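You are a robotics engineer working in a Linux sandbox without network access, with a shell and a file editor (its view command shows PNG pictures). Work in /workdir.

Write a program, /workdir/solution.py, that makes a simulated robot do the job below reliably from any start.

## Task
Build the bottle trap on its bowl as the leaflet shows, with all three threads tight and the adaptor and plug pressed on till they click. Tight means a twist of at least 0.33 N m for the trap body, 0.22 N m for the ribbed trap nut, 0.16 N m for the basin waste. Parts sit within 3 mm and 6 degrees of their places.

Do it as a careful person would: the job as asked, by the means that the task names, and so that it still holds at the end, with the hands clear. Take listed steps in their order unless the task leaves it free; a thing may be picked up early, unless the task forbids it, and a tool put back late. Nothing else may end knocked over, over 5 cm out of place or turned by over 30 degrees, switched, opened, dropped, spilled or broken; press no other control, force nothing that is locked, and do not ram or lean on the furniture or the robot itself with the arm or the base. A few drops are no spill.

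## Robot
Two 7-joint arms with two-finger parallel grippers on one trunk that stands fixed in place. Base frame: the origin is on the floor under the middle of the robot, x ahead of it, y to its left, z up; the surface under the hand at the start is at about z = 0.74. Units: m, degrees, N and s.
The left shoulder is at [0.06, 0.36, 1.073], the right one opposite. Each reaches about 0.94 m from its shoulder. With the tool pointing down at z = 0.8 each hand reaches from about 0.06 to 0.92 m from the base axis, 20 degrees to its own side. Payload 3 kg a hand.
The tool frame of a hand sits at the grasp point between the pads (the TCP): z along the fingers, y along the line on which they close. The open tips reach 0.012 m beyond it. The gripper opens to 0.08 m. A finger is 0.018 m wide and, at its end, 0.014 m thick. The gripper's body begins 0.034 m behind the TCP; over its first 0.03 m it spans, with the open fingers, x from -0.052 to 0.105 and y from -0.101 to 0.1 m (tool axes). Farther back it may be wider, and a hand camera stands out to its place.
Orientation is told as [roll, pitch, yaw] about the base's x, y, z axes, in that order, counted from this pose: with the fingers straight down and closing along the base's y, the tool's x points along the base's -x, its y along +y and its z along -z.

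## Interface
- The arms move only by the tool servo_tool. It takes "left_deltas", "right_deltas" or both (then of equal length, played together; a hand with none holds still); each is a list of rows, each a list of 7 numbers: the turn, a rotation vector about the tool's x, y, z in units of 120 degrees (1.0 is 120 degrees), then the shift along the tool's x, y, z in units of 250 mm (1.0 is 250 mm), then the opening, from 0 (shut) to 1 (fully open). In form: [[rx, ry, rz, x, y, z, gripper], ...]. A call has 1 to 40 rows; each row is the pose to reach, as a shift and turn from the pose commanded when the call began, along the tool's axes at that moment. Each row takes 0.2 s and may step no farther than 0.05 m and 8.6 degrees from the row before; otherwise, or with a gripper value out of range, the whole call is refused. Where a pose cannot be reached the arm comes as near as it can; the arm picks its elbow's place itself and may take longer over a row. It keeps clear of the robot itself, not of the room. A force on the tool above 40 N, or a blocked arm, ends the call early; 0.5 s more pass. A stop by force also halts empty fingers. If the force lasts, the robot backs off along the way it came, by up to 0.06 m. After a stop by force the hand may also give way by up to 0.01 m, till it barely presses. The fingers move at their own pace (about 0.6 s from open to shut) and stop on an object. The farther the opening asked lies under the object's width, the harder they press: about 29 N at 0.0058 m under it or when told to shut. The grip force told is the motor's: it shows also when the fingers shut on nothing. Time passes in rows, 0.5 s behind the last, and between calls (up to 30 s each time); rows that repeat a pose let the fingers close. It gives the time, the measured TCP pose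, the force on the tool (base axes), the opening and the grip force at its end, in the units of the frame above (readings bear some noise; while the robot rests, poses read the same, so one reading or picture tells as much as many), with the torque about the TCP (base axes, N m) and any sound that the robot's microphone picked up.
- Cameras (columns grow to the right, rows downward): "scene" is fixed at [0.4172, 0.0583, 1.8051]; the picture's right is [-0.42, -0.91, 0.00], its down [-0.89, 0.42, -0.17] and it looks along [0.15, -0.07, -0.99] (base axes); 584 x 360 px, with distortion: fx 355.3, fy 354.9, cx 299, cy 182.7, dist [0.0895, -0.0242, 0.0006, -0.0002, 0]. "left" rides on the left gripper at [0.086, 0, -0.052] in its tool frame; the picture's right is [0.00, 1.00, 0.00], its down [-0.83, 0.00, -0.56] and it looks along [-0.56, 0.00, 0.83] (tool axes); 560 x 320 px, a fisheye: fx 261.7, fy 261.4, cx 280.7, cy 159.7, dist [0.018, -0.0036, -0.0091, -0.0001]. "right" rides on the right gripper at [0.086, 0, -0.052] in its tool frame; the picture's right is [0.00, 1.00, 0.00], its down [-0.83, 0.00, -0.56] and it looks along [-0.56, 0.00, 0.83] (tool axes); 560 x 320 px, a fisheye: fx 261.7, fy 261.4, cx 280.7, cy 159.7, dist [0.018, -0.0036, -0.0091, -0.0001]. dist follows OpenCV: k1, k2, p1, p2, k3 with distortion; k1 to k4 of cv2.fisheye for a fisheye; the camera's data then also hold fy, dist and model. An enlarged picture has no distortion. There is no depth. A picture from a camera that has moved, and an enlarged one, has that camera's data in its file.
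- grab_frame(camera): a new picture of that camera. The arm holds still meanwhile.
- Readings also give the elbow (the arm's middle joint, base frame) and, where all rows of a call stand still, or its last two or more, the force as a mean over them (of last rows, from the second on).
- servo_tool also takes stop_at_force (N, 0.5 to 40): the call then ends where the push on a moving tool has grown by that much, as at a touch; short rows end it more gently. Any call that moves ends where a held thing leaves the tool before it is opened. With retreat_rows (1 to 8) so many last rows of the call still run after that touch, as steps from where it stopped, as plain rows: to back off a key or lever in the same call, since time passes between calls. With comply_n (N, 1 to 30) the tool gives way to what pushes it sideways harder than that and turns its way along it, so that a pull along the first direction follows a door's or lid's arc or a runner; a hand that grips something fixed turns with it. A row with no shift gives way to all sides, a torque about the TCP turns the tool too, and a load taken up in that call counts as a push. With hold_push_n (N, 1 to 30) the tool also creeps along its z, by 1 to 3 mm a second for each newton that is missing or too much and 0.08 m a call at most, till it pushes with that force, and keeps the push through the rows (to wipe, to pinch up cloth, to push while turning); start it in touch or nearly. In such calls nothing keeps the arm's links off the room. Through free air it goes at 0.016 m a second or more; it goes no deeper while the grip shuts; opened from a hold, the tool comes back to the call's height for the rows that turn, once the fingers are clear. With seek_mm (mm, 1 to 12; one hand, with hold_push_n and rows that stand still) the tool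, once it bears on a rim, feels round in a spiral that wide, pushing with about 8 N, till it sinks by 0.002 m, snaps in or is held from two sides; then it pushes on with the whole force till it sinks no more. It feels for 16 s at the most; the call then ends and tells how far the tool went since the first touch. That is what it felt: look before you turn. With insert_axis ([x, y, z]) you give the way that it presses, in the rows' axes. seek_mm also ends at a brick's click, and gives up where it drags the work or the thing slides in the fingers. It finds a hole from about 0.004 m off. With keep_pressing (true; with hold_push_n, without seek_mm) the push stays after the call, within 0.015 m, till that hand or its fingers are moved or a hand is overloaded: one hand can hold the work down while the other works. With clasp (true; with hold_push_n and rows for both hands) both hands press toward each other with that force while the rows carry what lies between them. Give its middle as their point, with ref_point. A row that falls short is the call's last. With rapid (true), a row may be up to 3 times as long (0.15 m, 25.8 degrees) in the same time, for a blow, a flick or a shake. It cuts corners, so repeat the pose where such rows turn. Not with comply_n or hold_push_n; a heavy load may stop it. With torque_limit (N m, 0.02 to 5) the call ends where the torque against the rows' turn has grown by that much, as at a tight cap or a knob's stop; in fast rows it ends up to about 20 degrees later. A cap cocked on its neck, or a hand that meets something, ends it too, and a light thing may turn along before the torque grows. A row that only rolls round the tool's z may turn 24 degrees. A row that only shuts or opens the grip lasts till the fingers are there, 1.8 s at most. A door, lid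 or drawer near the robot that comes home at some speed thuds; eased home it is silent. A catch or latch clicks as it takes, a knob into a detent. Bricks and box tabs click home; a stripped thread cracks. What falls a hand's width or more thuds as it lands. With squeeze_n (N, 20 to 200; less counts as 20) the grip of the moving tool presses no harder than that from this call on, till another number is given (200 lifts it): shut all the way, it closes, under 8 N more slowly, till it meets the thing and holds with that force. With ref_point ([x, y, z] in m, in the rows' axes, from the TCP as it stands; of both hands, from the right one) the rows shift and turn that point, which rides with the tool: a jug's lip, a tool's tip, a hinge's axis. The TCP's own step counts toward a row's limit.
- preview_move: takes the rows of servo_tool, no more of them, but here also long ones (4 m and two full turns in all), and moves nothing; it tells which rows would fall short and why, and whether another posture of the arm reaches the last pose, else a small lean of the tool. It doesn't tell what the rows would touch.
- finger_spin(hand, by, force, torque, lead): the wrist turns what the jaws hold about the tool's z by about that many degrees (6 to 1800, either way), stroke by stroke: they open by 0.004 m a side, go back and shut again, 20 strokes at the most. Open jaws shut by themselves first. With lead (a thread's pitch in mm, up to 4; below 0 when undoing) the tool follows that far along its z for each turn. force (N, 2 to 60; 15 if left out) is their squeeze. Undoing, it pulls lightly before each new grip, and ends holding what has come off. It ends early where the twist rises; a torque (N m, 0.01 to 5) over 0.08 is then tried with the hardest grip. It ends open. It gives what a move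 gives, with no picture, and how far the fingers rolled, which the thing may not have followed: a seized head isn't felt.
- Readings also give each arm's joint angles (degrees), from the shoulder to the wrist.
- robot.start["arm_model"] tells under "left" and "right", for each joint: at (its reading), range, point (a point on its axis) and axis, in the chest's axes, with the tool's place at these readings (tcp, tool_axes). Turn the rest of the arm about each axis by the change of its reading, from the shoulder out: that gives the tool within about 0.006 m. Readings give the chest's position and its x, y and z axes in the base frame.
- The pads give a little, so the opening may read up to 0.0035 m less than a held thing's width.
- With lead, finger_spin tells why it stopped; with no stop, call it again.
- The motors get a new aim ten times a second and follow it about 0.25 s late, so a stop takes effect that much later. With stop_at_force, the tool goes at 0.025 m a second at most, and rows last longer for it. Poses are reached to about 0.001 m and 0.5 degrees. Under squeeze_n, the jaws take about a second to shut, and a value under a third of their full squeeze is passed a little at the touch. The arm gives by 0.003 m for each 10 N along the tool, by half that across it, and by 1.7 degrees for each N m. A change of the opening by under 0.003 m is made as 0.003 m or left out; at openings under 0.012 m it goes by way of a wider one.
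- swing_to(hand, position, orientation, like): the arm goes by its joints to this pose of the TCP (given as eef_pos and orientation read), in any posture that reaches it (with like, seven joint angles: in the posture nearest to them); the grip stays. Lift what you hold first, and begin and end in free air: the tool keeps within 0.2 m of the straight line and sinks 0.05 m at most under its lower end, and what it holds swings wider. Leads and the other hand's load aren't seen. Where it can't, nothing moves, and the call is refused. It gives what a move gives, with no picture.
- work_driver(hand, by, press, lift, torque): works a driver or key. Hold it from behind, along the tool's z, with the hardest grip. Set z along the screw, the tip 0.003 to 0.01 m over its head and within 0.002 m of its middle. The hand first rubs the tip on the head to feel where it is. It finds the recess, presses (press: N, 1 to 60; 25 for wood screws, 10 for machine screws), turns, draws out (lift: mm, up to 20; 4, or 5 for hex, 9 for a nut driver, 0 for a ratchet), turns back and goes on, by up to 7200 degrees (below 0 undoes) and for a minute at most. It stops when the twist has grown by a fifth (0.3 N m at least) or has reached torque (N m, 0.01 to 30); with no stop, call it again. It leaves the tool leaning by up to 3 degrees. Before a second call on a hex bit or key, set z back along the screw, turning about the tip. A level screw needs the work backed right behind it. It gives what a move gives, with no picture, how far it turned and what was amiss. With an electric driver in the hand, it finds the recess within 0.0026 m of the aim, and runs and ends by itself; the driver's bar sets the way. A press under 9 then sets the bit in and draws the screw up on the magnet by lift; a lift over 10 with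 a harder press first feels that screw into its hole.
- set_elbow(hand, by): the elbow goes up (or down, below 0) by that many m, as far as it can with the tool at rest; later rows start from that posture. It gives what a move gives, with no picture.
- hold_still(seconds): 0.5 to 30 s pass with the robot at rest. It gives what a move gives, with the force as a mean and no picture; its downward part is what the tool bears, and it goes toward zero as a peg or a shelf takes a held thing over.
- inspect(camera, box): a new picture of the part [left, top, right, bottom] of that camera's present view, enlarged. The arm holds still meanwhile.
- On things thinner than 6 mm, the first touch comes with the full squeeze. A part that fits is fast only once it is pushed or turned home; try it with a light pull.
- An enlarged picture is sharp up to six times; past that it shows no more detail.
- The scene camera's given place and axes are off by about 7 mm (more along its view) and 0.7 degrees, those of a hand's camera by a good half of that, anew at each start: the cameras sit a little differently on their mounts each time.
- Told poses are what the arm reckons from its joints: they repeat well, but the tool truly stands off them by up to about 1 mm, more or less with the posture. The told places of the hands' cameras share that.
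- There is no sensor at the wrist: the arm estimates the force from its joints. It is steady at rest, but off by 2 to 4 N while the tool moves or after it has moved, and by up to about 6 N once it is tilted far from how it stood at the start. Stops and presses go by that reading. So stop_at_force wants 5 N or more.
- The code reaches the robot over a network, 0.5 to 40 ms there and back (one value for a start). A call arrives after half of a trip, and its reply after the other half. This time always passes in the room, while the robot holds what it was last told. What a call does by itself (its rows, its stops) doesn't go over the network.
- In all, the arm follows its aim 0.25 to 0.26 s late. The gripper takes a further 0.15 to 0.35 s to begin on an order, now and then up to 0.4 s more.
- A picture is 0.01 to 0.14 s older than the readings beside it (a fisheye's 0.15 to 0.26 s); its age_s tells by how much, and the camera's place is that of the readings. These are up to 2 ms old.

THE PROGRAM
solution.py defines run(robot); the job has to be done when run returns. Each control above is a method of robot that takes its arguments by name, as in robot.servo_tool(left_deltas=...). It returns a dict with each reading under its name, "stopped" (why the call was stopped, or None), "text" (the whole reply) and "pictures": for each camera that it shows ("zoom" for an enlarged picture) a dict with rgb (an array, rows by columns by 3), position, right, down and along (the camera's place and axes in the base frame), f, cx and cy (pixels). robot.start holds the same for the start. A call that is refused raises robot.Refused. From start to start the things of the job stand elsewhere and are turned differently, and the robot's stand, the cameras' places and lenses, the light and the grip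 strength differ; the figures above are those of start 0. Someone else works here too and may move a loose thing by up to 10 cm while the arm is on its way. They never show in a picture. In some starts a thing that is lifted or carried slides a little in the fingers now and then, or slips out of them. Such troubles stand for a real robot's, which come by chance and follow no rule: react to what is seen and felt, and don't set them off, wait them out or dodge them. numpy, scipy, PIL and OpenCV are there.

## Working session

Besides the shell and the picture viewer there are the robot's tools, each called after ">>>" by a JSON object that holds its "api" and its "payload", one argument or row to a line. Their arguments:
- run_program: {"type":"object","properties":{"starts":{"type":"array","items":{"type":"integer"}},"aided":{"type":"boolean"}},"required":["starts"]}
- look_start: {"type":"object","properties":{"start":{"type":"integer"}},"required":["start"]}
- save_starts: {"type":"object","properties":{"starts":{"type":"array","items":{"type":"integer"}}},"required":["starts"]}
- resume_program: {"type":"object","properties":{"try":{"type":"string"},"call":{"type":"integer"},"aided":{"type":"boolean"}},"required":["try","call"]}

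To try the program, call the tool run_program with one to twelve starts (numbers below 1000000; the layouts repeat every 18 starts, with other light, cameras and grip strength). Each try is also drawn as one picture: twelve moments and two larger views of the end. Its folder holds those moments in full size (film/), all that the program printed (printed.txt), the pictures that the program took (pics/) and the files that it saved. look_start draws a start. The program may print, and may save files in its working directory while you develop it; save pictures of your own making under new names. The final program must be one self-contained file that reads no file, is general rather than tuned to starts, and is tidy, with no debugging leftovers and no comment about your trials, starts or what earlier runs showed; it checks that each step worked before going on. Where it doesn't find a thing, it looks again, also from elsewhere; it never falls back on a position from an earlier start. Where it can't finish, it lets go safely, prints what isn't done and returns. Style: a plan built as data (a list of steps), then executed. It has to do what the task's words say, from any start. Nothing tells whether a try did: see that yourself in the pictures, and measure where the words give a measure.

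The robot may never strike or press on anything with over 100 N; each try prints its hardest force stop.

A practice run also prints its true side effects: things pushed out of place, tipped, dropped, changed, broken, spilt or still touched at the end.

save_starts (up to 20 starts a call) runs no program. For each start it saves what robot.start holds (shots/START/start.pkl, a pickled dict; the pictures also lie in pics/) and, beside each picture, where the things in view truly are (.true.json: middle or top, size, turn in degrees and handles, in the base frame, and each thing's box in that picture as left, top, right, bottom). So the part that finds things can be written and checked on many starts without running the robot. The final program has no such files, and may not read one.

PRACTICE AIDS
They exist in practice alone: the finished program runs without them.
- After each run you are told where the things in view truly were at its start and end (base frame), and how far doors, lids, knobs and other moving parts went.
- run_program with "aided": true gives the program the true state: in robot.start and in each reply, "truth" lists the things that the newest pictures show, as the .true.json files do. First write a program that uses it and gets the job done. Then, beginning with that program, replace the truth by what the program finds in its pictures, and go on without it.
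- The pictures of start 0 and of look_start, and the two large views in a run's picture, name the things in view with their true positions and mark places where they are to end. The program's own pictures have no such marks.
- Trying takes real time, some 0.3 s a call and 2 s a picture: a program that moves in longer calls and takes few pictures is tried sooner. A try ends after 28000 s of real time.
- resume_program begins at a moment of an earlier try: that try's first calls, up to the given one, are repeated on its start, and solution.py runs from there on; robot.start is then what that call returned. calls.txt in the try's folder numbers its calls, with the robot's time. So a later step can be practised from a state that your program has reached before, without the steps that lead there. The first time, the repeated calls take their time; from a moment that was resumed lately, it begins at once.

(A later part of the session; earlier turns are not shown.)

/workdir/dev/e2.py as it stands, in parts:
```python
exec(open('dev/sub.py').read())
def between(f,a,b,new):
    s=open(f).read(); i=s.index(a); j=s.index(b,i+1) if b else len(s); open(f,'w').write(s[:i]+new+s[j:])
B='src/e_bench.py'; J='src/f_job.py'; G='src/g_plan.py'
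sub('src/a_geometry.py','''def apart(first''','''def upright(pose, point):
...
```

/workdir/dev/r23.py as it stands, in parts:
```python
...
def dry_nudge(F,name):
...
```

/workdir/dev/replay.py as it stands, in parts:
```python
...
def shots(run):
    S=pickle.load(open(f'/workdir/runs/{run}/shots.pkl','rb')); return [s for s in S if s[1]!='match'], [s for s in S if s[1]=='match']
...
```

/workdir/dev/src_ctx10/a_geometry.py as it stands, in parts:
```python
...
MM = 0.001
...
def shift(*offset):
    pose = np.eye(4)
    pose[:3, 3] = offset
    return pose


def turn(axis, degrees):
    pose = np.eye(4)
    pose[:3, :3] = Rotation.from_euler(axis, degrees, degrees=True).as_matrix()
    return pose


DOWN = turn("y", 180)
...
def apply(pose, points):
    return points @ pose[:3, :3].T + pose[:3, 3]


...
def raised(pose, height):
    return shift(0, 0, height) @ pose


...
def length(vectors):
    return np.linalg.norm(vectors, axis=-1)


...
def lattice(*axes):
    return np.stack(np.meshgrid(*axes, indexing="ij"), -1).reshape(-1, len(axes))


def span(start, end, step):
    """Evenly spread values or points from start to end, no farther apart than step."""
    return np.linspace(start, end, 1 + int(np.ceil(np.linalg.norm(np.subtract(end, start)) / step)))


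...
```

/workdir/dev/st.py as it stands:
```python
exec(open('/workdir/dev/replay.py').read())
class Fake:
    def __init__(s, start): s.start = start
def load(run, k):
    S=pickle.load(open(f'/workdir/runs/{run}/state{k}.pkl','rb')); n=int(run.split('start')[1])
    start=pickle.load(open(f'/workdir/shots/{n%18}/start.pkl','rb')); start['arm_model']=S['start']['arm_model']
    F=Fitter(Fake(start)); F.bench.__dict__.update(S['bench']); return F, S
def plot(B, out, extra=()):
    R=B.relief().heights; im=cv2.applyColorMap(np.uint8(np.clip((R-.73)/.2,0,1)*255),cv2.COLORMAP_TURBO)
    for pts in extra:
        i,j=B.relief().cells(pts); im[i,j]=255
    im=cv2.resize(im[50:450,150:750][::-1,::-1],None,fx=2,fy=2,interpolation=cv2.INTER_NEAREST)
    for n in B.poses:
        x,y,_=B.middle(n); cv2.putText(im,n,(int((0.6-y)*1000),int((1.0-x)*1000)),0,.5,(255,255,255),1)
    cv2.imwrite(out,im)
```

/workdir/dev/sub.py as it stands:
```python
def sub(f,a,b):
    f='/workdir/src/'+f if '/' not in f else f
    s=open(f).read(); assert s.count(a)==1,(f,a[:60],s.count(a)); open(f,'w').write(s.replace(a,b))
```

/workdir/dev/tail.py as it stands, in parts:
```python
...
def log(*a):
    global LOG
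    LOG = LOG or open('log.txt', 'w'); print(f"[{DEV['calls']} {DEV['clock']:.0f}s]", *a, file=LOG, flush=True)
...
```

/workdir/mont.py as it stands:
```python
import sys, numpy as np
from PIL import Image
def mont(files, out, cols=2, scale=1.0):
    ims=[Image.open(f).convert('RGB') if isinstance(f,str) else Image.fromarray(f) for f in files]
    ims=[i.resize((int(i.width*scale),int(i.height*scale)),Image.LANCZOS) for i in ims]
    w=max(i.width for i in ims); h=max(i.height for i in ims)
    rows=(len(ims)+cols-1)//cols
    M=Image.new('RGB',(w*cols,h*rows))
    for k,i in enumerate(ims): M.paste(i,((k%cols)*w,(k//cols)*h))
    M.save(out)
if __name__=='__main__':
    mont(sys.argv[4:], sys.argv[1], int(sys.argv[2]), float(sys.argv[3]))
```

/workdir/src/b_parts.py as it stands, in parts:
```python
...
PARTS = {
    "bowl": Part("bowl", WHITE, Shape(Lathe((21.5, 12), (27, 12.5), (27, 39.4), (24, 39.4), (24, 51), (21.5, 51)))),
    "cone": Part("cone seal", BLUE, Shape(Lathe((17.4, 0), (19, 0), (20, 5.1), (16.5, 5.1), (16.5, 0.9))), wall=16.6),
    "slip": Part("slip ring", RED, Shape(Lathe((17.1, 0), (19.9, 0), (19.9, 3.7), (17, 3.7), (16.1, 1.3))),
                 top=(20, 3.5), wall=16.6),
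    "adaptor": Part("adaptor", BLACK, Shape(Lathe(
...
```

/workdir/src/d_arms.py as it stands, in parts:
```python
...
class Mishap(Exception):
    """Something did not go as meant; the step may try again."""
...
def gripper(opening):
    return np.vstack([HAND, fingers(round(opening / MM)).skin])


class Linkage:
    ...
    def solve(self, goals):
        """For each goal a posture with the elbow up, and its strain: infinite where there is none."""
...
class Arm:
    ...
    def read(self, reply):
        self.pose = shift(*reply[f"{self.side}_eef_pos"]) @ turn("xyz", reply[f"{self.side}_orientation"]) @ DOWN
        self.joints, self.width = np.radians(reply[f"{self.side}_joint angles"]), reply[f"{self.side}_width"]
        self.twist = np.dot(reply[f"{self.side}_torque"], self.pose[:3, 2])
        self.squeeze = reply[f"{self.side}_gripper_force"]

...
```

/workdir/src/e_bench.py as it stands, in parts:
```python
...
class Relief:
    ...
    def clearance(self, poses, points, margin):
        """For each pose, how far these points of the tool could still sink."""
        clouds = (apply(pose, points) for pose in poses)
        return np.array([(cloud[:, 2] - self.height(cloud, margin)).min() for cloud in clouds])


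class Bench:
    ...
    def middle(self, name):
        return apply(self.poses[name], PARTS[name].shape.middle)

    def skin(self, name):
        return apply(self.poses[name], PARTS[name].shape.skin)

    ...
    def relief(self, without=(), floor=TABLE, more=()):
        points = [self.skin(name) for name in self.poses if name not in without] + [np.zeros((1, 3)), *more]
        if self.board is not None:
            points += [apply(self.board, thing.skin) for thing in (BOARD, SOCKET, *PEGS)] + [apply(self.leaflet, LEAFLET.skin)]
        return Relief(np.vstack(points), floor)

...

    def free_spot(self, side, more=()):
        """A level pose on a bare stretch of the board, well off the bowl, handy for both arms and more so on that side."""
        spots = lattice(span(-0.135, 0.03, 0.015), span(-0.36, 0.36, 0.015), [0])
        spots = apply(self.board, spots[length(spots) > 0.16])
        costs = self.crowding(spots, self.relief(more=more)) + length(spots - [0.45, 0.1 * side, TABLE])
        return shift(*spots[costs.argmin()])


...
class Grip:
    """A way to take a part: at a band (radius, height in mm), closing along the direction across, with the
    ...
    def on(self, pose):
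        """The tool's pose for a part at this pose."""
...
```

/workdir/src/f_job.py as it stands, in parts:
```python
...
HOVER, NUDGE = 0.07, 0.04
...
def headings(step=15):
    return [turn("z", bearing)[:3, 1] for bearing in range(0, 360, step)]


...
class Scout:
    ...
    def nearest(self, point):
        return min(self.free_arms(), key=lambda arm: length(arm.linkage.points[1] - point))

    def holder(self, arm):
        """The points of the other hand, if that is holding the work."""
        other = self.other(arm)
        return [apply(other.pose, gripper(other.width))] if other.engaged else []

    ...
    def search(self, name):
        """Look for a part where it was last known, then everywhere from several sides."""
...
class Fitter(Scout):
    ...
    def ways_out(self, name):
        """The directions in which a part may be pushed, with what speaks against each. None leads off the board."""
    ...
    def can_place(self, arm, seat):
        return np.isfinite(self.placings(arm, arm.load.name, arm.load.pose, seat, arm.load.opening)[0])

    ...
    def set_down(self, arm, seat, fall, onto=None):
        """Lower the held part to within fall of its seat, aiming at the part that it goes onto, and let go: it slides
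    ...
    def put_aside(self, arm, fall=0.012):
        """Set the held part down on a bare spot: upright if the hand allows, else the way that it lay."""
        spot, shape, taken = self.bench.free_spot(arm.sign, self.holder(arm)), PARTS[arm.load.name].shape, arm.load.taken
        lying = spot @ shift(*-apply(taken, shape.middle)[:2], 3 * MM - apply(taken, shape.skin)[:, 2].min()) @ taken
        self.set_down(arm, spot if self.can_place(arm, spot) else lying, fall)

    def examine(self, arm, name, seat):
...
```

View /workdir/view/m.png

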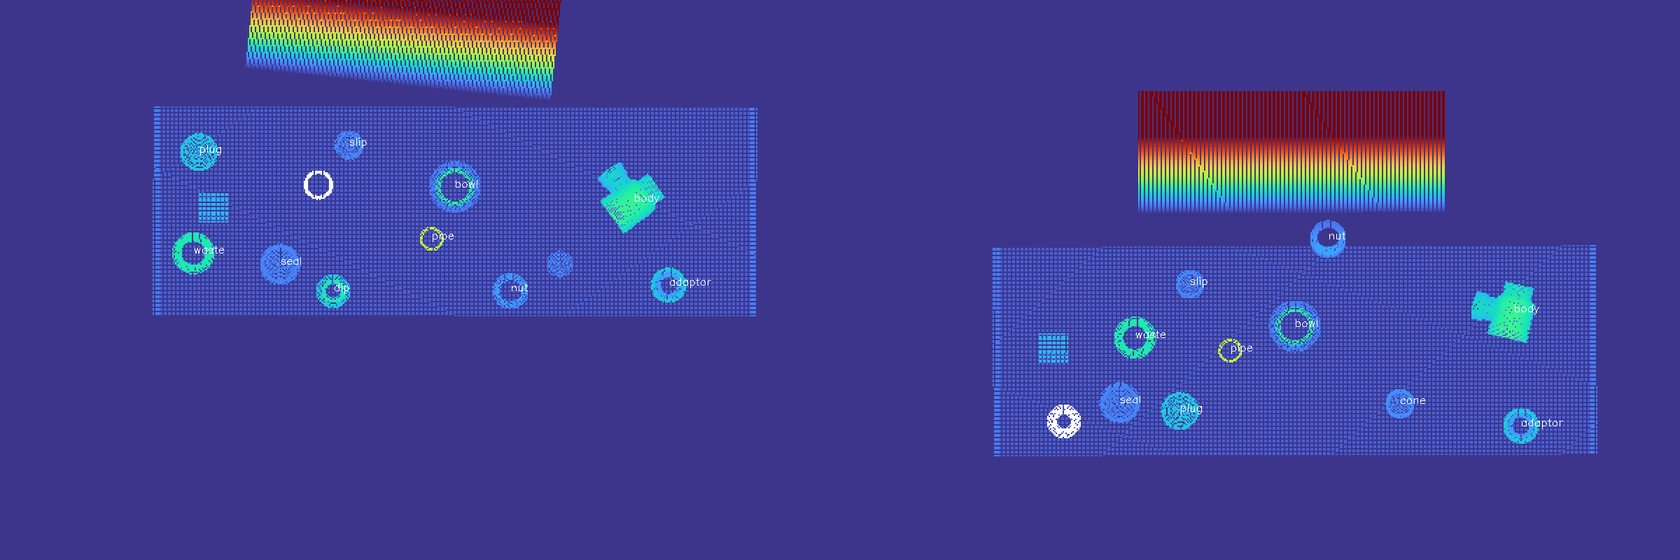

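```bash
cd /workdir && cat > /tmp/e.py <<'EOF'
exec(open('dev/sub.py').read())
sub('e_bench.py','''    def free_spot(self, side, more=()):
        """A level pose on a bare stretch of the board, well off the bowl, handy for both arms and more so on that side."""
''','''    def free_spots(self, side, more=()):
        """Level poses on bare stretches of the board, well off the bowl: first those that are handy for both arms,
        and more so on that side."""
''')
sub('e_bench.py','''        return shift(*spots[costs.argmin()])
''','''        while costs.min() < 1.5:
            spot = spots[costs.argmin()]
            costs[length(spots - spot) < 0.04] = np.inf
            yield shift(*spot)
''')
sub('f_job.py','''        spot, shape, taken = self.bench.free_spot(arm.sign, self.holder(arm)), PARTS[arm.load.name].shape, arm.load.taken
        lying = spot @ shift(*-apply(taken, shape.middle)[:2], 3 * MM - apply(taken, shape.skin)[:, 2].min()) @ taken
        self.set_down(arm, spot if self.can_place(arm, spot) else lying, fall)
''','''        part, taken = PARTS[arm.load.name], arm.load.taken
        lying = shift(*-apply(taken, part.shape.middle)[:2], 3 * MM - apply(taken, part.shape.skin)[:, 2].min()) @ taken
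        for spot in self.bench.free_spots(arm.sign, self.holder(arm)):
            for seat in (spot, spot @ lying):
                if self.can_place(arm, seat):
                    return self.set_down(arm, seat, fall)
        raise Mishap(f"there is no room to put the {part.title} down")
''')
EOF
python3 /tmp/e.py; for n in 336 341 344; do echo == $n; awk '/=== .*toss plug/{on=1} /=== /{if($0!~/toss plug/)on=0} on' runs/053_start$n/log.txt | grep -vE 'choose .* None|  \. ' | sed 's/ yaw.*//' | cut -c1-150 | head -16; done; grep -B7 -m1 "missed the plug" runs/053_start341/log.txt | cut -c1-170
```

```text
== 336
[286 634s] === 8 toss plug 7 (try 0) real 957s cpu 91s
[286 634s] choose plug seat   ('left', 0, 0, [-0.5, 0.87, 0.0])
[290 647s] ov072_plug share 0.00 moved [0. 0. 0.] err [13.9 -0.2  1.8] tilt 0/49 true [723. 269. 767.]
[294 656s] hunt plug x1 0.24 0s err [-8.8 -5.1 -5.8] tilt 4/49 true [723. 269. 767.]
[294 656s] hunt plug x122 0.66 3s err [ 0.3 -2.1 -1.3] tilt 48/49 true [723. 269. 767.]
[296 662s] ov073_plug share 0.93 moved [0.2 0.4 1.3] err [ 0.6 -1.6  0.1] tilt 48/49 true [723. 269. 767.]
[296 662s] choose plug seat   ('left', 30, 0, [-0.26, 0.97, 0.0])
[298 665s] ov074_plug share 0.94 moved [-0.2  0.5 -0.6] err [ 0.1 -0.8 -0.7] tilt 49/49 true [723. 269. 767.]
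[304 676s] TOSSED plug [716.6 175.7 874.2]
[304 676s] MISHAP the plug slipped out of the fingers
[304 676s] === 8 toss plug 7 (try 1) real 1014s cpu 98s
[308 686s] hunt plug x1 0.55 0s err [  15.1 -199.2    1.8] tilt 1/180 true [671. 177. 769.]
[311 697s] ov075_plug share 0.00 moved [0. 0. 0.] err [  15.1 -199.2   -0.2] tilt 0/180 true [671. 177. 769.]
[314 708s] ov076_plug share 0.56 moved [ -3.7   3.4 -15.8] err [ -3.6   0.2 -16.1] tilt 5/180 true [671. 177. 769.]
[314 708s] choose plug seat   ('left', 0, 0, [0.0, 1.0, 0.0])
[317 712s] ov077_plug share 0.64 moved [ 2.3 -2.4 -4.5] err [ -0.5  -1.  -20.6] tilt 2/180 true [671. 177. 769.]
== 341
[49 120s] === 1 toss plug 0 (try 0) real 239s cpu 24s
[49 120s] choose plug seat   ('left', 0, 0, [-0.5, 0.87, 0.0])
[53 132s] ov027_plug share 0.96 moved [-0.1  0.9  0. ] err [-0.2  0.1 -0.2] tilt 0/0 true [557. 416. 769.]
[57 141s] MISHAP the fingers missed the plug
[57 141s] === 1 toss plug 0 (try 1) real 261s cpu 25s
[61 148s] hunt plug x1 0.57 0s err [  0.1  -0.7 -21.5] tilt 0/180 true [595. 359. 769.]
[61 148s] choose plug seat   ('left', 0, 0, [-0.97, 0.26, 0.0])
[63 152s] ov028_plug share 0.51 moved [-2.7 -8.9 -9. ] err [-2.2 -9.  -9.2] tilt 3/180 true [595. 359. 769.]
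[67 161s] MISHAP the fingers missed the plug
[67 161s] === 1 toss plug 0 (try 2) real 285s cpu 26s
[71 171s] hunt plug x1 0.56 0s err [  0.3  -0.9 -21.9] tilt 1/180 true [595. 359. 769.]
[71 171s] choose plug seat   ('left', 0, 0, [1.0, -0.0, 0.0])
[73 178s] ov029_plug share 0.56 moved [ -1.1   5.5 -16.5] err [  0.1   3.4 -16.8] tilt 5/180 true [595. 359. 769.]
[73 178s] choose plug seat   ('left', 0, 0, [1.0, -0.0, 0.0])
[75 180s] ov030_plug share 0.68 moved [ 0.5 -4.5 -5.5] err [ -0.1   0.1 -22.2] tilt 0/180 true [595. 359. 769.]
[75 180s] choose plug seat   ('left', 0, 0, [0.97, 0.26, 0.0])
== 344
[148 356s] === 3 toss plug 2 (try 0) real 570s cpu 40s
[148 356s] choose plug seat   ('left', 0, 0, [-0.5, 0.87, 0.0])
[152 368s] ov041_plug share 0.92 moved [1.  1.4 0.4] err [-0.2 -0.4  0.2] tilt 1/0 true [646. 264. 769.]
[158 379s] TOSSED plug [621.2 142.2 870.8]
[158 379s] MISHAP the plug slipped out of the fingers
[158 379s] === 3 toss plug 2 (try 1) real 596s cpu 41s
[162 388s] hunt plug x1 0.57 0s err [  1.3  -0.1 -24.3] tilt 1/180 true [692. 195. 769.]
[162 388s] choose plug seat   ('left', 0, 0, [-0.26, 0.97, 0.0])
[165 393s] ov042_plug share 0.67 moved [ -3.1  -0.3 -20.2] err [ -1.3  -0.  -20.5] tilt 2/180 true [692. 195. 769.]
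[169 402s] MISHAP the fingers missed the plug
[169 402s] === 3 toss plug 2 (try 2) real 625s cpu 43s
[173 410s] hunt plug x1 0.56 0s err [  0.4  -0.9 -23.8] tilt 2/180 true [692. 196. 769.]
[173 410s] choose plug seat   ('left', 0, 0, [0.26, 0.97, 0.0])
[175 414s] ov043_plug share 0.67 moved [ -2.5   1.  -20.3] err [ -1.5  -0.1 -20.6] tilt 2/180 true [692. 196. 769.]
[179 424s] MISHAP the fingers missed the plug
[179 424s] === 3 toss plug 2 (try 3) real 653s cpu 45s
[51 130s]   . l servo16 [556.7 415.2 857.4] [-0.1  0.2 30. ] w80.0 g0 F[0.1 1.  0.3] Tz-0.13 q7 16 
[52 132s]   . l servo2 [556.6 415.2 857.5] [-0.1  0.2 30. ] w67.9 g0 F[0.1 1.1 0.2] Tz-0.12 q7 16 
[53 132s] ov027_plug share 0.96 moved [-0.1  0.9  0. ] err [-0.2  0.1 -0.2] tilt 0/0 true [557. 416. 769.] yaw -36.0 ft [0.752, 0.786]
[54 133s]   . l servo2 [556.9 416.2 833. ] [-0.1  0.2 30. ] w67.9 g0 F[-0.3 -0.6  0.2] Tz0.05 q7 12 
[55 137s]   . l servo19 [557.  416.5 788.2] [-0.1  0.2 30. ] w67.9 g0 F[0.3 0.4 0.9] Tz-0.04 q7 9 
[56 139s]   . l servo3 [556.6 416.1 788.2] [-0.1  0.2 30. ] w0.0 g24 F[0.3 0.5 0.3] Tz-0.08 q7 9 
[57 141s]   . l servo2 [556.6 416.1 788.2] [-0.1  0.2 30. ] w68.3 g0 F[0.3 0.5 0.3] Tz-0.08 q7 9 
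[57 141s] MISHAP the fingers missed the plug
```

```bash
cd /workdir && cat > dev/ts.sh <<'EOF'
#!/bin/bash
awk -v p="toss $2" '/=== /{on=($0~p)} on' /workdir/runs/$1/log.txt | grep -vE 'choose .* None|  \. |=== ' | sed "s/ yaw.*//; s/ {'name.*centre/ /" | cut -c1-140 | head -${3:-16}
EOF
chmod +x dev/ts.sh; for a in "336 slip 20" "336 adaptor 8" "338 seal 14" "338 cone 22" "338 body 8" "344 waste 22"; do set -- $a; echo == $a; dev/ts.sh 053_start$1 $2 $3; done
```

```text
== 336 slip 20
[355 800s] choose slip seat   ('left', 0, 0, [-0.0, -1.0, 0.0])
[358 806s] ov087_slip share 0.91 moved [-0.4 -0.2 -0.7] err [ 0.5 -1.  -0.9] tilt 0/0 true [743. 150. 763.]
[364 818s] TOSSED slip [718.4  89.6 875.5]
[364 818s] MISHAP the slip ring slipped out of the fingers
[368 829s] hunt slip x1 0.83 0s err [ 1.  -2.6 -1.8] tilt 1/0 true [730. 115. 754.]
[368 829s] choose slip seat   ('left', 0, -16.6, [0.26, 0.97, 0.0])
[371 834s] ov088_slip share 0.94 moved [-0.4  1.1  0.1] err [ 0.6 -1.4 -0.1] tilt 1/0 true [730. 115. 754.]
[376 844s] MISHAP the fingers met something on their way to the slip ring
[380 851s] hunt slip x1 0.77 0s err [ 0.5 -2.6 -0.2] tilt 4/0 true [730. 115. 754.]
[380 851s] choose slip seat   ('left', 0, -16.6, [0.5, 0.87, 0.0])
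[383 858s] ov089_slip share 0.92 moved [-0.1  1.4 -0.3] err [ 0.4 -1.3 -0.4] tilt 1/0 true [730. 115. 754.]
[388 868s] MISHAP the fingers met something on their way to the slip ring
[392 874s] hunt slip x1 0.80 0s err [ 0.7 -2.5 -1.2] tilt 2/0 true [730. 115. 754.]
[392 874s] choose slip seat   ('left', 0, -16.6, [0.5, 0.87, 0.0])
[395 881s] ov090_slip share 0.93 moved [-0.   1.2 -0.1] err [ 0.7 -1.2 -0.2] tilt 1/0 true [730. 115. 754.]
[400 890s] MISHAP the fingers met something on their way to the slip ring
[400 890s] GAVE UP slip ': [0.73, 0.115, 0.754], 'size': [0.039, 0.039, 0.004], 'yaw': -91.0, 'tilt': 0, 'foot_top_z': [0.752, 0.756]}
== 336 adaptor 8
[400 890s] choose adaptor seat   ('right', 0, 0, [0.5, 0.87, 0.0])
[404 902s] ov091_adaptor share 0.75 moved [ 1.3  0.5 -0.5] err [ 0.1  0.2 -0.9] tilt 0/0 true [ 508. -297.  770.]
[410 914s] TOSSED adaptor [ 575.3 -183.9  868. ]
[410 914s] MISHAP the adaptor slipped out of the fingers
[414 920s] hunt adaptor x1 0.00 0s err [563.4 135.2 750.3] tilt 10/80 true [ 114. -465.   24.]
[414 920s] hunt adaptor x122 0.25 4s err [356.  268.9 772.9] tilt 82/80 true [ 114. -465.   24.]
[428 952s] hunt adaptor x1 0.00 1s err [486.9 347.5 762.6] tilt 7/80 true [ 184. -676.   24.]
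[428 952s] hunt adaptor x122 0.00 17s err [485.6 348.2 770.4] tilt 156/80 true [ 184. -676.   24.]
== 338 seal 14
[133 283s] choose seal seat   ('right', 0, -24.5, [-0.71, 0.71, 0.0])
[136 290s] ov042_seal share 0.90 moved [ 0.8  0.6 -0.2] err [ 0.8  0.3 -0.9] tilt 1/0 true [473. 150. 763.]
[144 302s] ov043_seal share 0.93 moved [ 0.9 -1.5 -2.6] err [ 1.3 -0.8  0.7] tilt 6/6 true [471. 152. 763.]
[151 315s] TOSSED seal [527.9  25.2 863. ]
[151 315s] MISHAP the bowl seal slipped out of the fingers
[155 323s] hunt seal x1 0.00 0s err [ 101.8 -178.1    8. ] tilt 1/4 true [512.  60. 756.]
[155 323s] hunt seal x73 0.39 2s err [ 1.1 -3.1  1.1] tilt 69/4 true [512.  60. 756.]
[158 336s] ov044_seal share 0.24 moved [-12.1  -0.6   2. ] err [-11.   -3.5   3.4] tilt 58/4 true [512.  60. 756.]
[171 359s] hunt seal x1 0.00 0s err [ 103.7 -194.2   -5.9] tilt 1/4 true [512.  60. 756.]
[171 359s] hunt seal x73 0.48 9s err [ -64.1 -582.4   -2.2] tilt 73/4 true [512.  60. 756.]
[173 373s] ov045_seal share 0.00 moved [0. 0. 0.] err [ -64.1 -582.4   -2.2] tilt 73/4 true [512.  60. 756.]
[187 403s] hunt seal x1 0.00 0s err [ 112.3 -174.   -10.2] tilt 1/4 true [512.  60. 756.]
[187 403s] hunt seal x73 0.00 8s err [-113.7 -383.7   10.2] tilt 89/4 true [512.  60. 756.]
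[201 439s] hunt seal x1 0.00 0s err [ 105.3 -156.6   -4.5] tilt 0/4 true [512.  60. 756.]
== 338 cone 22
[247 551s] choose cone seat   ('left', 0, 16.6, [-0.5, 0.87, 0.0])
[251 573s] ov046_cone share 0.97 moved [-0.4  0.3 -0.9] err [ 0.6  0.3 -0.3] tilt 0/0 true [ 473. -250.  763.]
[259 587s] TOSSED cone [ 536.5 -164.2  864.3]
[259 587s] MISHAP the cone seal slipped out of the fingers
[264 602s] hunt cone x1 0.00 0s err [-25.1  46.4 -39.9] tilt 4/67 true [ 511. -197.  770.]
[264 602s] hunt cone x49 0.67 2s err [ 0.5 -0.   0.5] tilt 68/67 true [ 511. -197.  770.]
[266 606s] ov047_cone share 0.92 moved [-0.1 -0.1 -0.6] err [ 0.5 -0.1 -0.1] tilt 68/67 true [ 511. -197.  770.]
[266 606s] MISHAP there is no way to take the cone seal
[270 616s] hunt cone x1 0.00 0s err [-38.9 -53.4  -7.3] tilt 5/67 true [ 511. -197.  770.]
[270 616s] hunt cone x49 0.00 1s err [-38.9 -53.4  -7.3] tilt 5/67 true [ 511. -197.  770.]
[284 646s] hunt cone x1 0.00 0s err [-36.8 -50.9  -4.6] tilt 3/67 true [ 511. -197.  770.]
[284 646s] hunt cone x49 0.00 5s err [-36.8 -50.9  -4.6] tilt 3/67 true [ 511. -197.  770.]
[298 678s] hunt cone x1 0.00 0s err [161.9 156.2  -5.3] tilt 6/67 true [ 511. -197.  770.]
[298 678s] hunt cone x49 0.23 5s err [0.5 1.1 0. ] tilt 71/67 true [ 511. -197.  770.]
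[312 708s] hunt cone x1 0.00 0s err [-12.3  30.4 -10.9] tilt 14/67 true [ 511. -197.  770.]
[312 708s] hunt cone x49 0.00 5s err [  89.4 -324.2  -13.2] tilt 71/67 true [ 511. -197.  770.]
[312 708s] MISHAP the cone seal is not in sight
[316 722s] hunt cone x1 0.00 0s err [-12.6  52.1 -25.5] tilt 5/67 true [ 511. -197.  770.]
[316 722s] hunt cone x49 0.00 1s err [-37.7 -53.6 -12. ] tilt 23/67 true [ 511. -197.  770.]
[330 752s] hunt cone x1 0.00 0s err [173.7 155.9 -22.5] tilt 9/67 true [ 511. -197.  770.]
[330 752s] hunt cone x49 0.00 5s err [ -47.4 -328.5  -12.7] tilt 70/67 true [ 511. -197.  770.]
[344 781s] hunt cone x1 0.00 0s err [131.2 247.4  -4.1] tilt 1/67 true [ 511. -197.  770.]
== 338 body 8
[426 978s] choose body    ('right', -45, 0, [-0.97, -0.26, 0.0])
[430 992s] ov059_body share 0.73 moved [ 0.5 -0.2 -0.3] err [ 1.  -0.7 -0.3] tilt 91/92 true [ 513. -334.  778.]
[436 1009s] ov060_body share 0.66 moved [ 1.1  0.3 -2.3] err [ 0.4 -0.6 -0.8] tilt 1/1 true [ 440. -335.  828.]
[436 1009s] ov061_body share 0.60 moved [ 0.9  0.6 -1.8] err [ 0.5 -0.8 -0.4] tilt 1/1 true [ 440. -335.  828.]
[440 1016s] choose body seat   ('right', 0, 0, [-0.26, -0.97, 0.0])
[443 1025s] ov062_body share 0.73 moved [ 0.7  0.  -0.7] err [ 0.2 -0.4 -0.8] tilt 0/0 true [ 440. -335.  790.]
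[449 1036s] TOSSED body [ 465.1 -284.5  861.3]
[449 1036s] MISHAP the trap body slipped out of the fingers
== 344 waste 22
[320 744s] choose waste seat   ('left', 0, 0, [0.5, -0.87, 0.0])
[323 751s] ov071_waste share 0.82 moved [1.1 1.  0. ] err [ 0.3 -0.1 -0.4] tilt 0/0 true [594. 188. 776.]
[329 762s] TOSSED waste [588.2 142.1 870.3]
[329 762s] MISHAP the basin waste slipped out of the fingers
[333 771s] hunt waste x1 0.00 0s err [110.3  -9.1 -11.8] tilt 3/79 true [562. 187. 776.]
[333 771s] hunt waste x122 0.54 4s err [ 0.1  0.  -3. ] tilt 78/79 true [562. 187. 776.]
[335 780s] ov072_waste share 0.72 moved [0.5 0.2 1.4] err [ 0.6  0.2 -1.6] tilt 78/79 true [562. 187. 776.]
[335 780s] choose waste seat   ('left', -30, 0, [-0.71, -0.71, 0.0])
[338 789s] ov073_waste share 0.70 moved [-0.4 -0.2  2. ] err [0.1 0.  0.1] tilt 79/79 true [562. 187. 776.]
[339 790s] MISHAP the left arm fell short
[344 806s] hunt waste x1 0.00 0s err [-84.6  11.5 -22.4] tilt 2/79 true [562. 187. 776.]
[344 806s] hunt waste x122 0.59 4s err [-0.4  0.1 -2. ] tilt 79/79 true [562. 187. 776.]
[346 814s] ov074_waste share 0.76 moved [0.2 0.1 1.4] err [-0.2  0.2 -0.5] tilt 79/79 true [562. 187. 776.]
[346 814s] choose waste seat   ('left', -30, 0, [-0.71, -0.71, 0.0])
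[348 823s] ov075_waste share 0.65 moved [0.2 0.1 0.7] err [-0.   0.3  0.1] tilt 79/79 true [562. 187. 776.]
[352 828s] MISHAP the fingers met something on their way to the basin waste
[357 843s] hunt waste x1 0.00 0s err [-87.8  11.7 -20.6] tilt 3/79 true [562. 187. 776.]
[357 843s] hunt waste x122 0.59 4s err [-0.1 -0.1 -2.4] tilt 79/79 true [562. 187. 776.]
[359 852s] ov076_waste share 0.73 moved [0.3 0.8 0.5] err [ 0.3  0.8 -1.7] tilt 78/79 true [562. 187. 776.]
[359 852s] choose waste seat   ('left', -30, 0, [-0.71, -0.71, 0.0])
[361 861s] ov077_waste share 0.66 moved [-0.2 -0.2  2.1] err [0.1 0.6 0.2] tilt 79/79 true [562. 187. 776.]
[365 866s] MISHAP the fingers met something on their way to the basin waste
```

```bash
cd /workdir && grep -E '^\[(37[2-6]) ' runs/053_start336/log.txt | cut -c1-200; echo; grep -E '^\[(33[6-9]|34[7-9]|35[0-2]) ' runs/053_start344/log.txt | cut -c1-330; python3 mont.py view/m.png 3 0.8 runs/053_start336/ov088_slip.jpg runs/053_start338/ov044_seal.jpg runs/053_start338/ov047_cone.jpg runs/053_start344/ov073_waste.jpg runs/053_start344/ov075_waste.jpg runs/053_start341/ov030_plug.jpg
```

```text
[372 836s]   . l servo2 [726.6  97.  830.5] [ -0.3   0.1 -14.9] w14.3 g0 F[1.5 1.3 2.6] Tz0.06 q7 22 
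[373 837s]   . l servo2 [726.6  97.5 806.1] [ -0.3   0.1 -14.8] w14.3 g0 F[1.1 1.3 1.3] Tz0.06 q7 22 
[374 841s]   . l servo19 [726.5  97.5 770.4] [ -0.3   0.1 -14.9] w14.3 g0 F[2.  0.3 3.8] Tz0.04 q7 22 stopped in row 14 (left hand): TOUCH
[375 842s]   . l servo8 [726.9  97.  770.1] [ -0.5   0.  -14.9] w14.3 g0 F[0.1 2.3 3.7] Tz0.01 q7 22 stopped in row 5 (left hand): TOUCH
[376 844s]   . l servo5 [725.8  97.8 820.1] [ -0.3   0.1 -14.9] w14.3 g0 F[ 0.7 -0.2  0.4] Tz0.08 q7 21 
[376 844s] MISHAP the fingers met something on their way to the slip ring
[376 844s] === 9 toss slip 8 (try 2) real 1207s cpu 116s

[336 788s]   . l servo31 [545.6 203.9 851.4] [  0.4  48.6 135.3] w80.1 g0 F[ 1.2  0.5 -1.2] Tz-0.01 q7 101 
[337 789s]   . l servo2 [545.6 203.6 851.8] [  0.4  48.7 135.3] w74.1 g0 F[ 1.3  0.  -0.8] Tz-0.15 q7 101 
[338 789s] ov073_waste share 0.70 moved [-0.4 -0.2  2. ] err [0.1 0.  0.1] tilt 79/79 true [562. 187. 776.] yaw -145.0 ft [0.732, 0.82]
[339 790s]   . l servo2 [545.5 203.7 838.3] [  0.4  48.9 135. ] w74.1 g0 F[ 2.   1.7 -2. ] Tz-0.05 q7 111 left hand out of reach, approached as far as the arm can: row 1 (row 1: joint 6 at its end (1 is at the shoulder); short by 0.01 m and 1.0 degrees)
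[339 790s] MISHAP the left arm fell short
[339 790s] === 8 toss waste 7 (try 2) real 1165s cpu 88s
[347 823s]   . l servo32 [544.2 204.9 852.6] [  0.1  48.6 134.7] w74.1 g0 F[ 1.6  1.3 -0.3] Tz-0.15 q7 99 
[348 823s] ov075_waste share 0.65 moved [0.2 0.1 0.7] err [-0.   0.3  0.1] tilt 79/79 true [562. 187. 776.] yaw -145.0 ft [0.732, 0.82]
[349 824s]   . l servo2 [546.2 205.6 829.1] [  0.9  48.7 135.3] w74.1 g0 F[ 3.2  0.6 -0.1] Tz-0.19 q7 119 
[350 825s]   . l servo20 [544.5 206.  826.5] [  0.9  48.7 135.3] w74.1 g0 F[ 3.3  1.4 -0.4] Tz-0.13 q7 119 left hand out of reach, approached as far as the arm can: row 2 (row 2: joint 6, 7 at its end (1 is at the shoulder); short by 0.004 m and 1.0 degrees)
[351 826s]   . l servo19 [545.4 206.1 821.3] [  0.9  48.7 134.8] w74.1 g0 F[ 1.8  0.9 -1. ] Tz-0.15 q7 119 left hand out of reach, approached as far as the arm can: row 3 (row 3: joint 6, 7 at its end (1 is at the shoulder); short by 0.003 m and 0.0 degrees)
[352 828s]   . l servo5 [545.7 206.4 871. ] [  1.   48.6 134.8] w74.1 g0 F[ 2.5  0.5 -0.9] Tz-0.18 q7 112 
[352 828s] MISHAP the fingers met something on their way to the basin waste
[352 828s] === 8 toss waste 7 (try 3) real 1209s cpu 95s
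```

View /workdir/view/m.png

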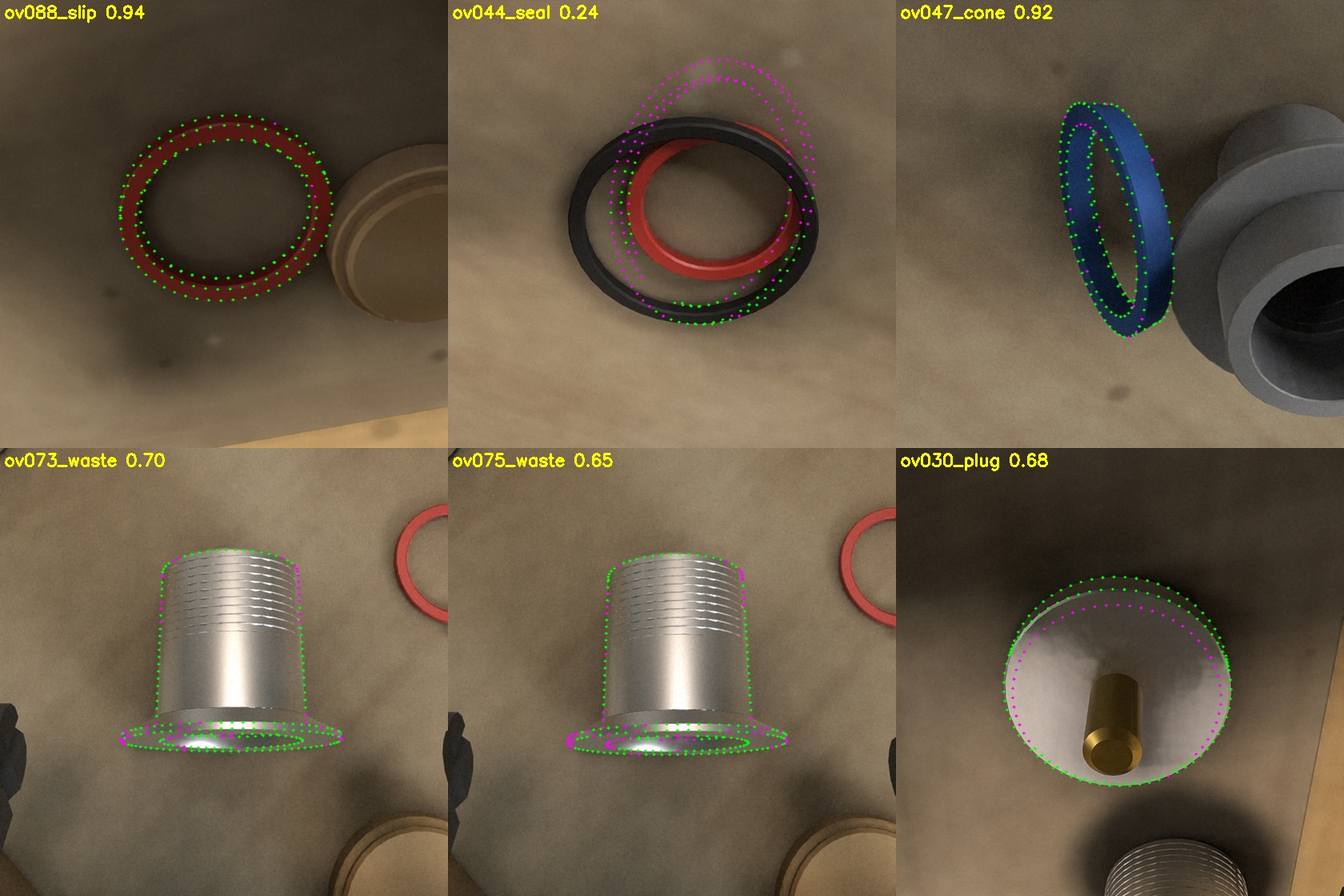

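```bash
cd /workdir && cat > dev/r30.py <<'EOF'
exec(open('/workdir/dev/r23.py').read().split("if sys.argv[1]")[0])
import re
def state_of(run,what):
    return int(re.search(r'=== (\d+) toss '+what,open(f'/workdir/runs/{run}/log.txt').read()).group(1))
def seen(run,tag): return [m[10] for m in shots(run)[1] if m[2]==tag][0]
if __name__=='__main__' and len(sys.argv)==1:
    F,S=load('053_start338',state_of('053_start338','cone')); B=F.bench; B.poses['cone']=seen('053_start338','ov047_cone')
    print([(w.round(1).tolist(),round(float(h))) for w,h in F.ways_out('cone')]); print(dry_nudge(F,'cone'))
    F,S=load('053_start344',state_of('053_start344','waste')); B=F.bench; B.poses['waste']=seen('053_start344','ov073_waste')
    arm=F.arms[0]; print(np.degrees(arm.linkage.low),np.degrees(arm.linkage.high))
    for z in (.852,.826,.783):
        T=shift(.5456,.2039,z)@turn('xyz',[.4,48.6,135.3])@DOWN; q,s=arm.linkage.solve(np.array([T])); print(np.degrees(q),s)
EOF
python3 dev/r30.py; grep -E '^(34[6-9]|35[01])\b' runs/053_start344/calls.txt | cut -c1-200
```

```text
[([-0.0, 1.0, 0.0], 66), ([-0.5, 0.9, 0.0], 80), ([-0.9, 0.5, 0.0], 108), ([-1.0, -0.0, -0.0], 70), ([-0.9, -0.5, -0.0], 35), ([-0.5, -0.9, -0.0], 27), ([0.0, -1.0, -0.0], 24), ([0.5, -0.9, -0.0], 14), ([0.9, -0.5, -0.0], 14), ([1.0, 0.0, 0.0], 14), ([0.9, 0.5, 0.0], 13), ([0.5, 0.9, 0.0], 25)]
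NOPUSH
[-164.  -99. -164.    6. -164.  -33. -209.] [164.  99. 164. 174. 164. 179. 119.]
[[ 15.9  14.6   0.1 139.7 129.5  28.4  26.9]] [1.]
[[ 15.3  18.7   0.1 138.4 132.6  30.4  22.8]] [1.1]
[[ 14.5  25.8   0.1 135.9 136.6  33.8  17.1]] [1.3]
346 814.4 s inspect
347 822.9 s servo_tool
348 822.9 s inspect
349 824.4 s servo_tool
350 825.4 s servo_tool
351 826.5 s servo_tool
```

```bash
cd /workdir && grep -c "out of reach" runs/0{47,50,53}_*/log.txt | grep -v ':0' | tr '\n' ' '; echo; grep -h "out of reach" runs/0{47,50,53}_*/log.txt | sed 's/w[0-9.]* g.*Tz[-0-9.]*//; s/hand out of reach, approached as far as the arm can//; s/(1 is at the shoulder)//' | cut -c1-190 | head -30
cat > dev/r31.py <<'EOF'
exec(open('/workdir/dev/r30.py').read().split("if __name__")[0])
F,S=load('053_start338',state_of('053_start338','cone')); B=F.bench; B.poses['cone']=seen('053_start338','ov047_cone')
print({n:(B.middle(n)*1e3).round().tolist() for n in B.poses})
name='cone'; skin,middle=B.skin(name),B.middle(name); points,relief,others=gripper(0),B.relief(),B.relief([name])
for way in headings(30):
    best=[]
    for yaw,lean,gap in lattice(range(0,360,90),[0,-30,30,-55,55],[.008,.016,.024]):
        behind = middle - (((middle - skin) @ way).max() + gap) * way
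        start = Grip((0, 0), apply(turn("z", yaw), way), lean).on(shift(*behind))
        path = [shift(*gone * way) @ start for gone in span(0, gap + NUDGE - 0.01, 0.012)]
        sink = min(*relief.clearance([start], points, 2 * MM), *others.clearance(path, points, 4 * MM)) - 2 * MM
        best.append((round(sink*1e3),yaw,lean,gap,float(F.nearest(middle).linkage.solve([raised(start,-sink)])[1][0].round(1))))
    print(way.round(1)[:2],sorted(best)[-1])
EOF
python3 dev/r31.py
```

```text
runs/053_start344/log.txt:5 runs/053_start345/log.txt:2 
[339 790s]   . l servo2 [545.5 203.7 838.3] [  0.4  48.9 135. ]  q7 111 left : row 1 (row 1: joint 6 at its end ; short by 0.01 m and 1.0 degrees)
[350 825s]   . l servo20 [544.5 206.  826.5] [  0.9  48.7 135.3]  q7 119 left : row 2 (row 2: joint 6, 7 at its end ; short by 0.004 m and 1.0 degrees)
[351 826s]   . l servo19 [545.4 206.1 821.3] [  0.9  48.7 134.8]  q7 119 left : row 3 (row 3: joint 6, 7 at its end ; short by 0.003 m and 0.0 degrees)
[363 863s]   . l servo20 [545.5 205.  829.4] [  0.9  48.6 135.2]  q7 119 left : row 1 (row 1: joint 6, 7 at its end ; short by 0.004 m and 1.0 degrees)
[364 864s]   . l servo20 [546.4 205.6 823.9] [  1.3  48.2 135.5]  q7 117 left : row 3 (row 3: joint 6, 7 at its end ; short by 0.003 m and 0.0 degrees)
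[94 248s]   . l servo40 [370.7 433.1 975.6] [-20.7  39.5 101.7]  q7 -85 left : row 26 (row 26: joint 5, 6 at its end ; short by 0.009 m and 4.0 degrees)
[95 249s]   . l servo5 [371.2 432.  978.2] [-20.6  39.6 101.8]  q7 -85 left : row 1 (row 1: joint 5, 6 at its end ; short by 0.012 m and 0.0 degrees)
{'bowl': [584.0, -100.0, 778.0], 'cone': [511.0, -197.0, 770.0], 'pipe': [607.0, -34.0, 796.0], 'body': [527.0, -331.0, 780.0], 'dip': [487.0, -176.0, 776.0], 'waste': [619.0, 130.0, 776.0], 'plug': [480.0, 243.0, 769.0], 'nut': [449.0, -10.0, 761.0], 'slip': [506.0, 66.0, 765.0], 'adaptor': [601.0, -265.0, 770.0]}
[0. 1.] (-39, np.float64(180.0), np.float64(-30.0), np.float64(0.024), 0.2)
[-0.5  0.9] (-40, np.float64(270.0), np.float64(0.0), np.float64(0.024), 0.3)
[-0.9  0.5] (-40, np.float64(270.0), np.float64(0.0), np.float64(0.024), 0.2)
[-1.  0.] (-40, np.float64(270.0), np.float64(0.0), np.float64(0.024), 0.1)
[-0.9 -0.5] (-31, np.float64(180.0), np.float64(55.0), np.float64(0.024), 0.3)
[-0.5 -0.9] (-25, np.float64(180.0), np.float64(30.0), np.float64(0.024), 0.1)
[-0. -1.] (-39, np.float64(180.0), np.float64(55.0), np.float64(0.024), 0.1)
[ 0.5 -0.9] (-40, np.float64(270.0), np.float64(0.0), np.float64(0.024), 0.4)
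[ 0.9 -0.5] (-40, np.float64(270.0), np.float64(0.0), np.float64(0.024), 0.6)
[ 1. -0.] (-40, np.float64(270.0), np.float64(0.0), np.float64(0.024), 0.7)
[0.9 0.5] (-33, np.float64(180.0), np.float64(30.0), np.float64(0.024), 0.3)
[0.5 0.9] (-25, np.float64(0.0), np.float64(30.0), np.float64(0.024), 0.1)
```

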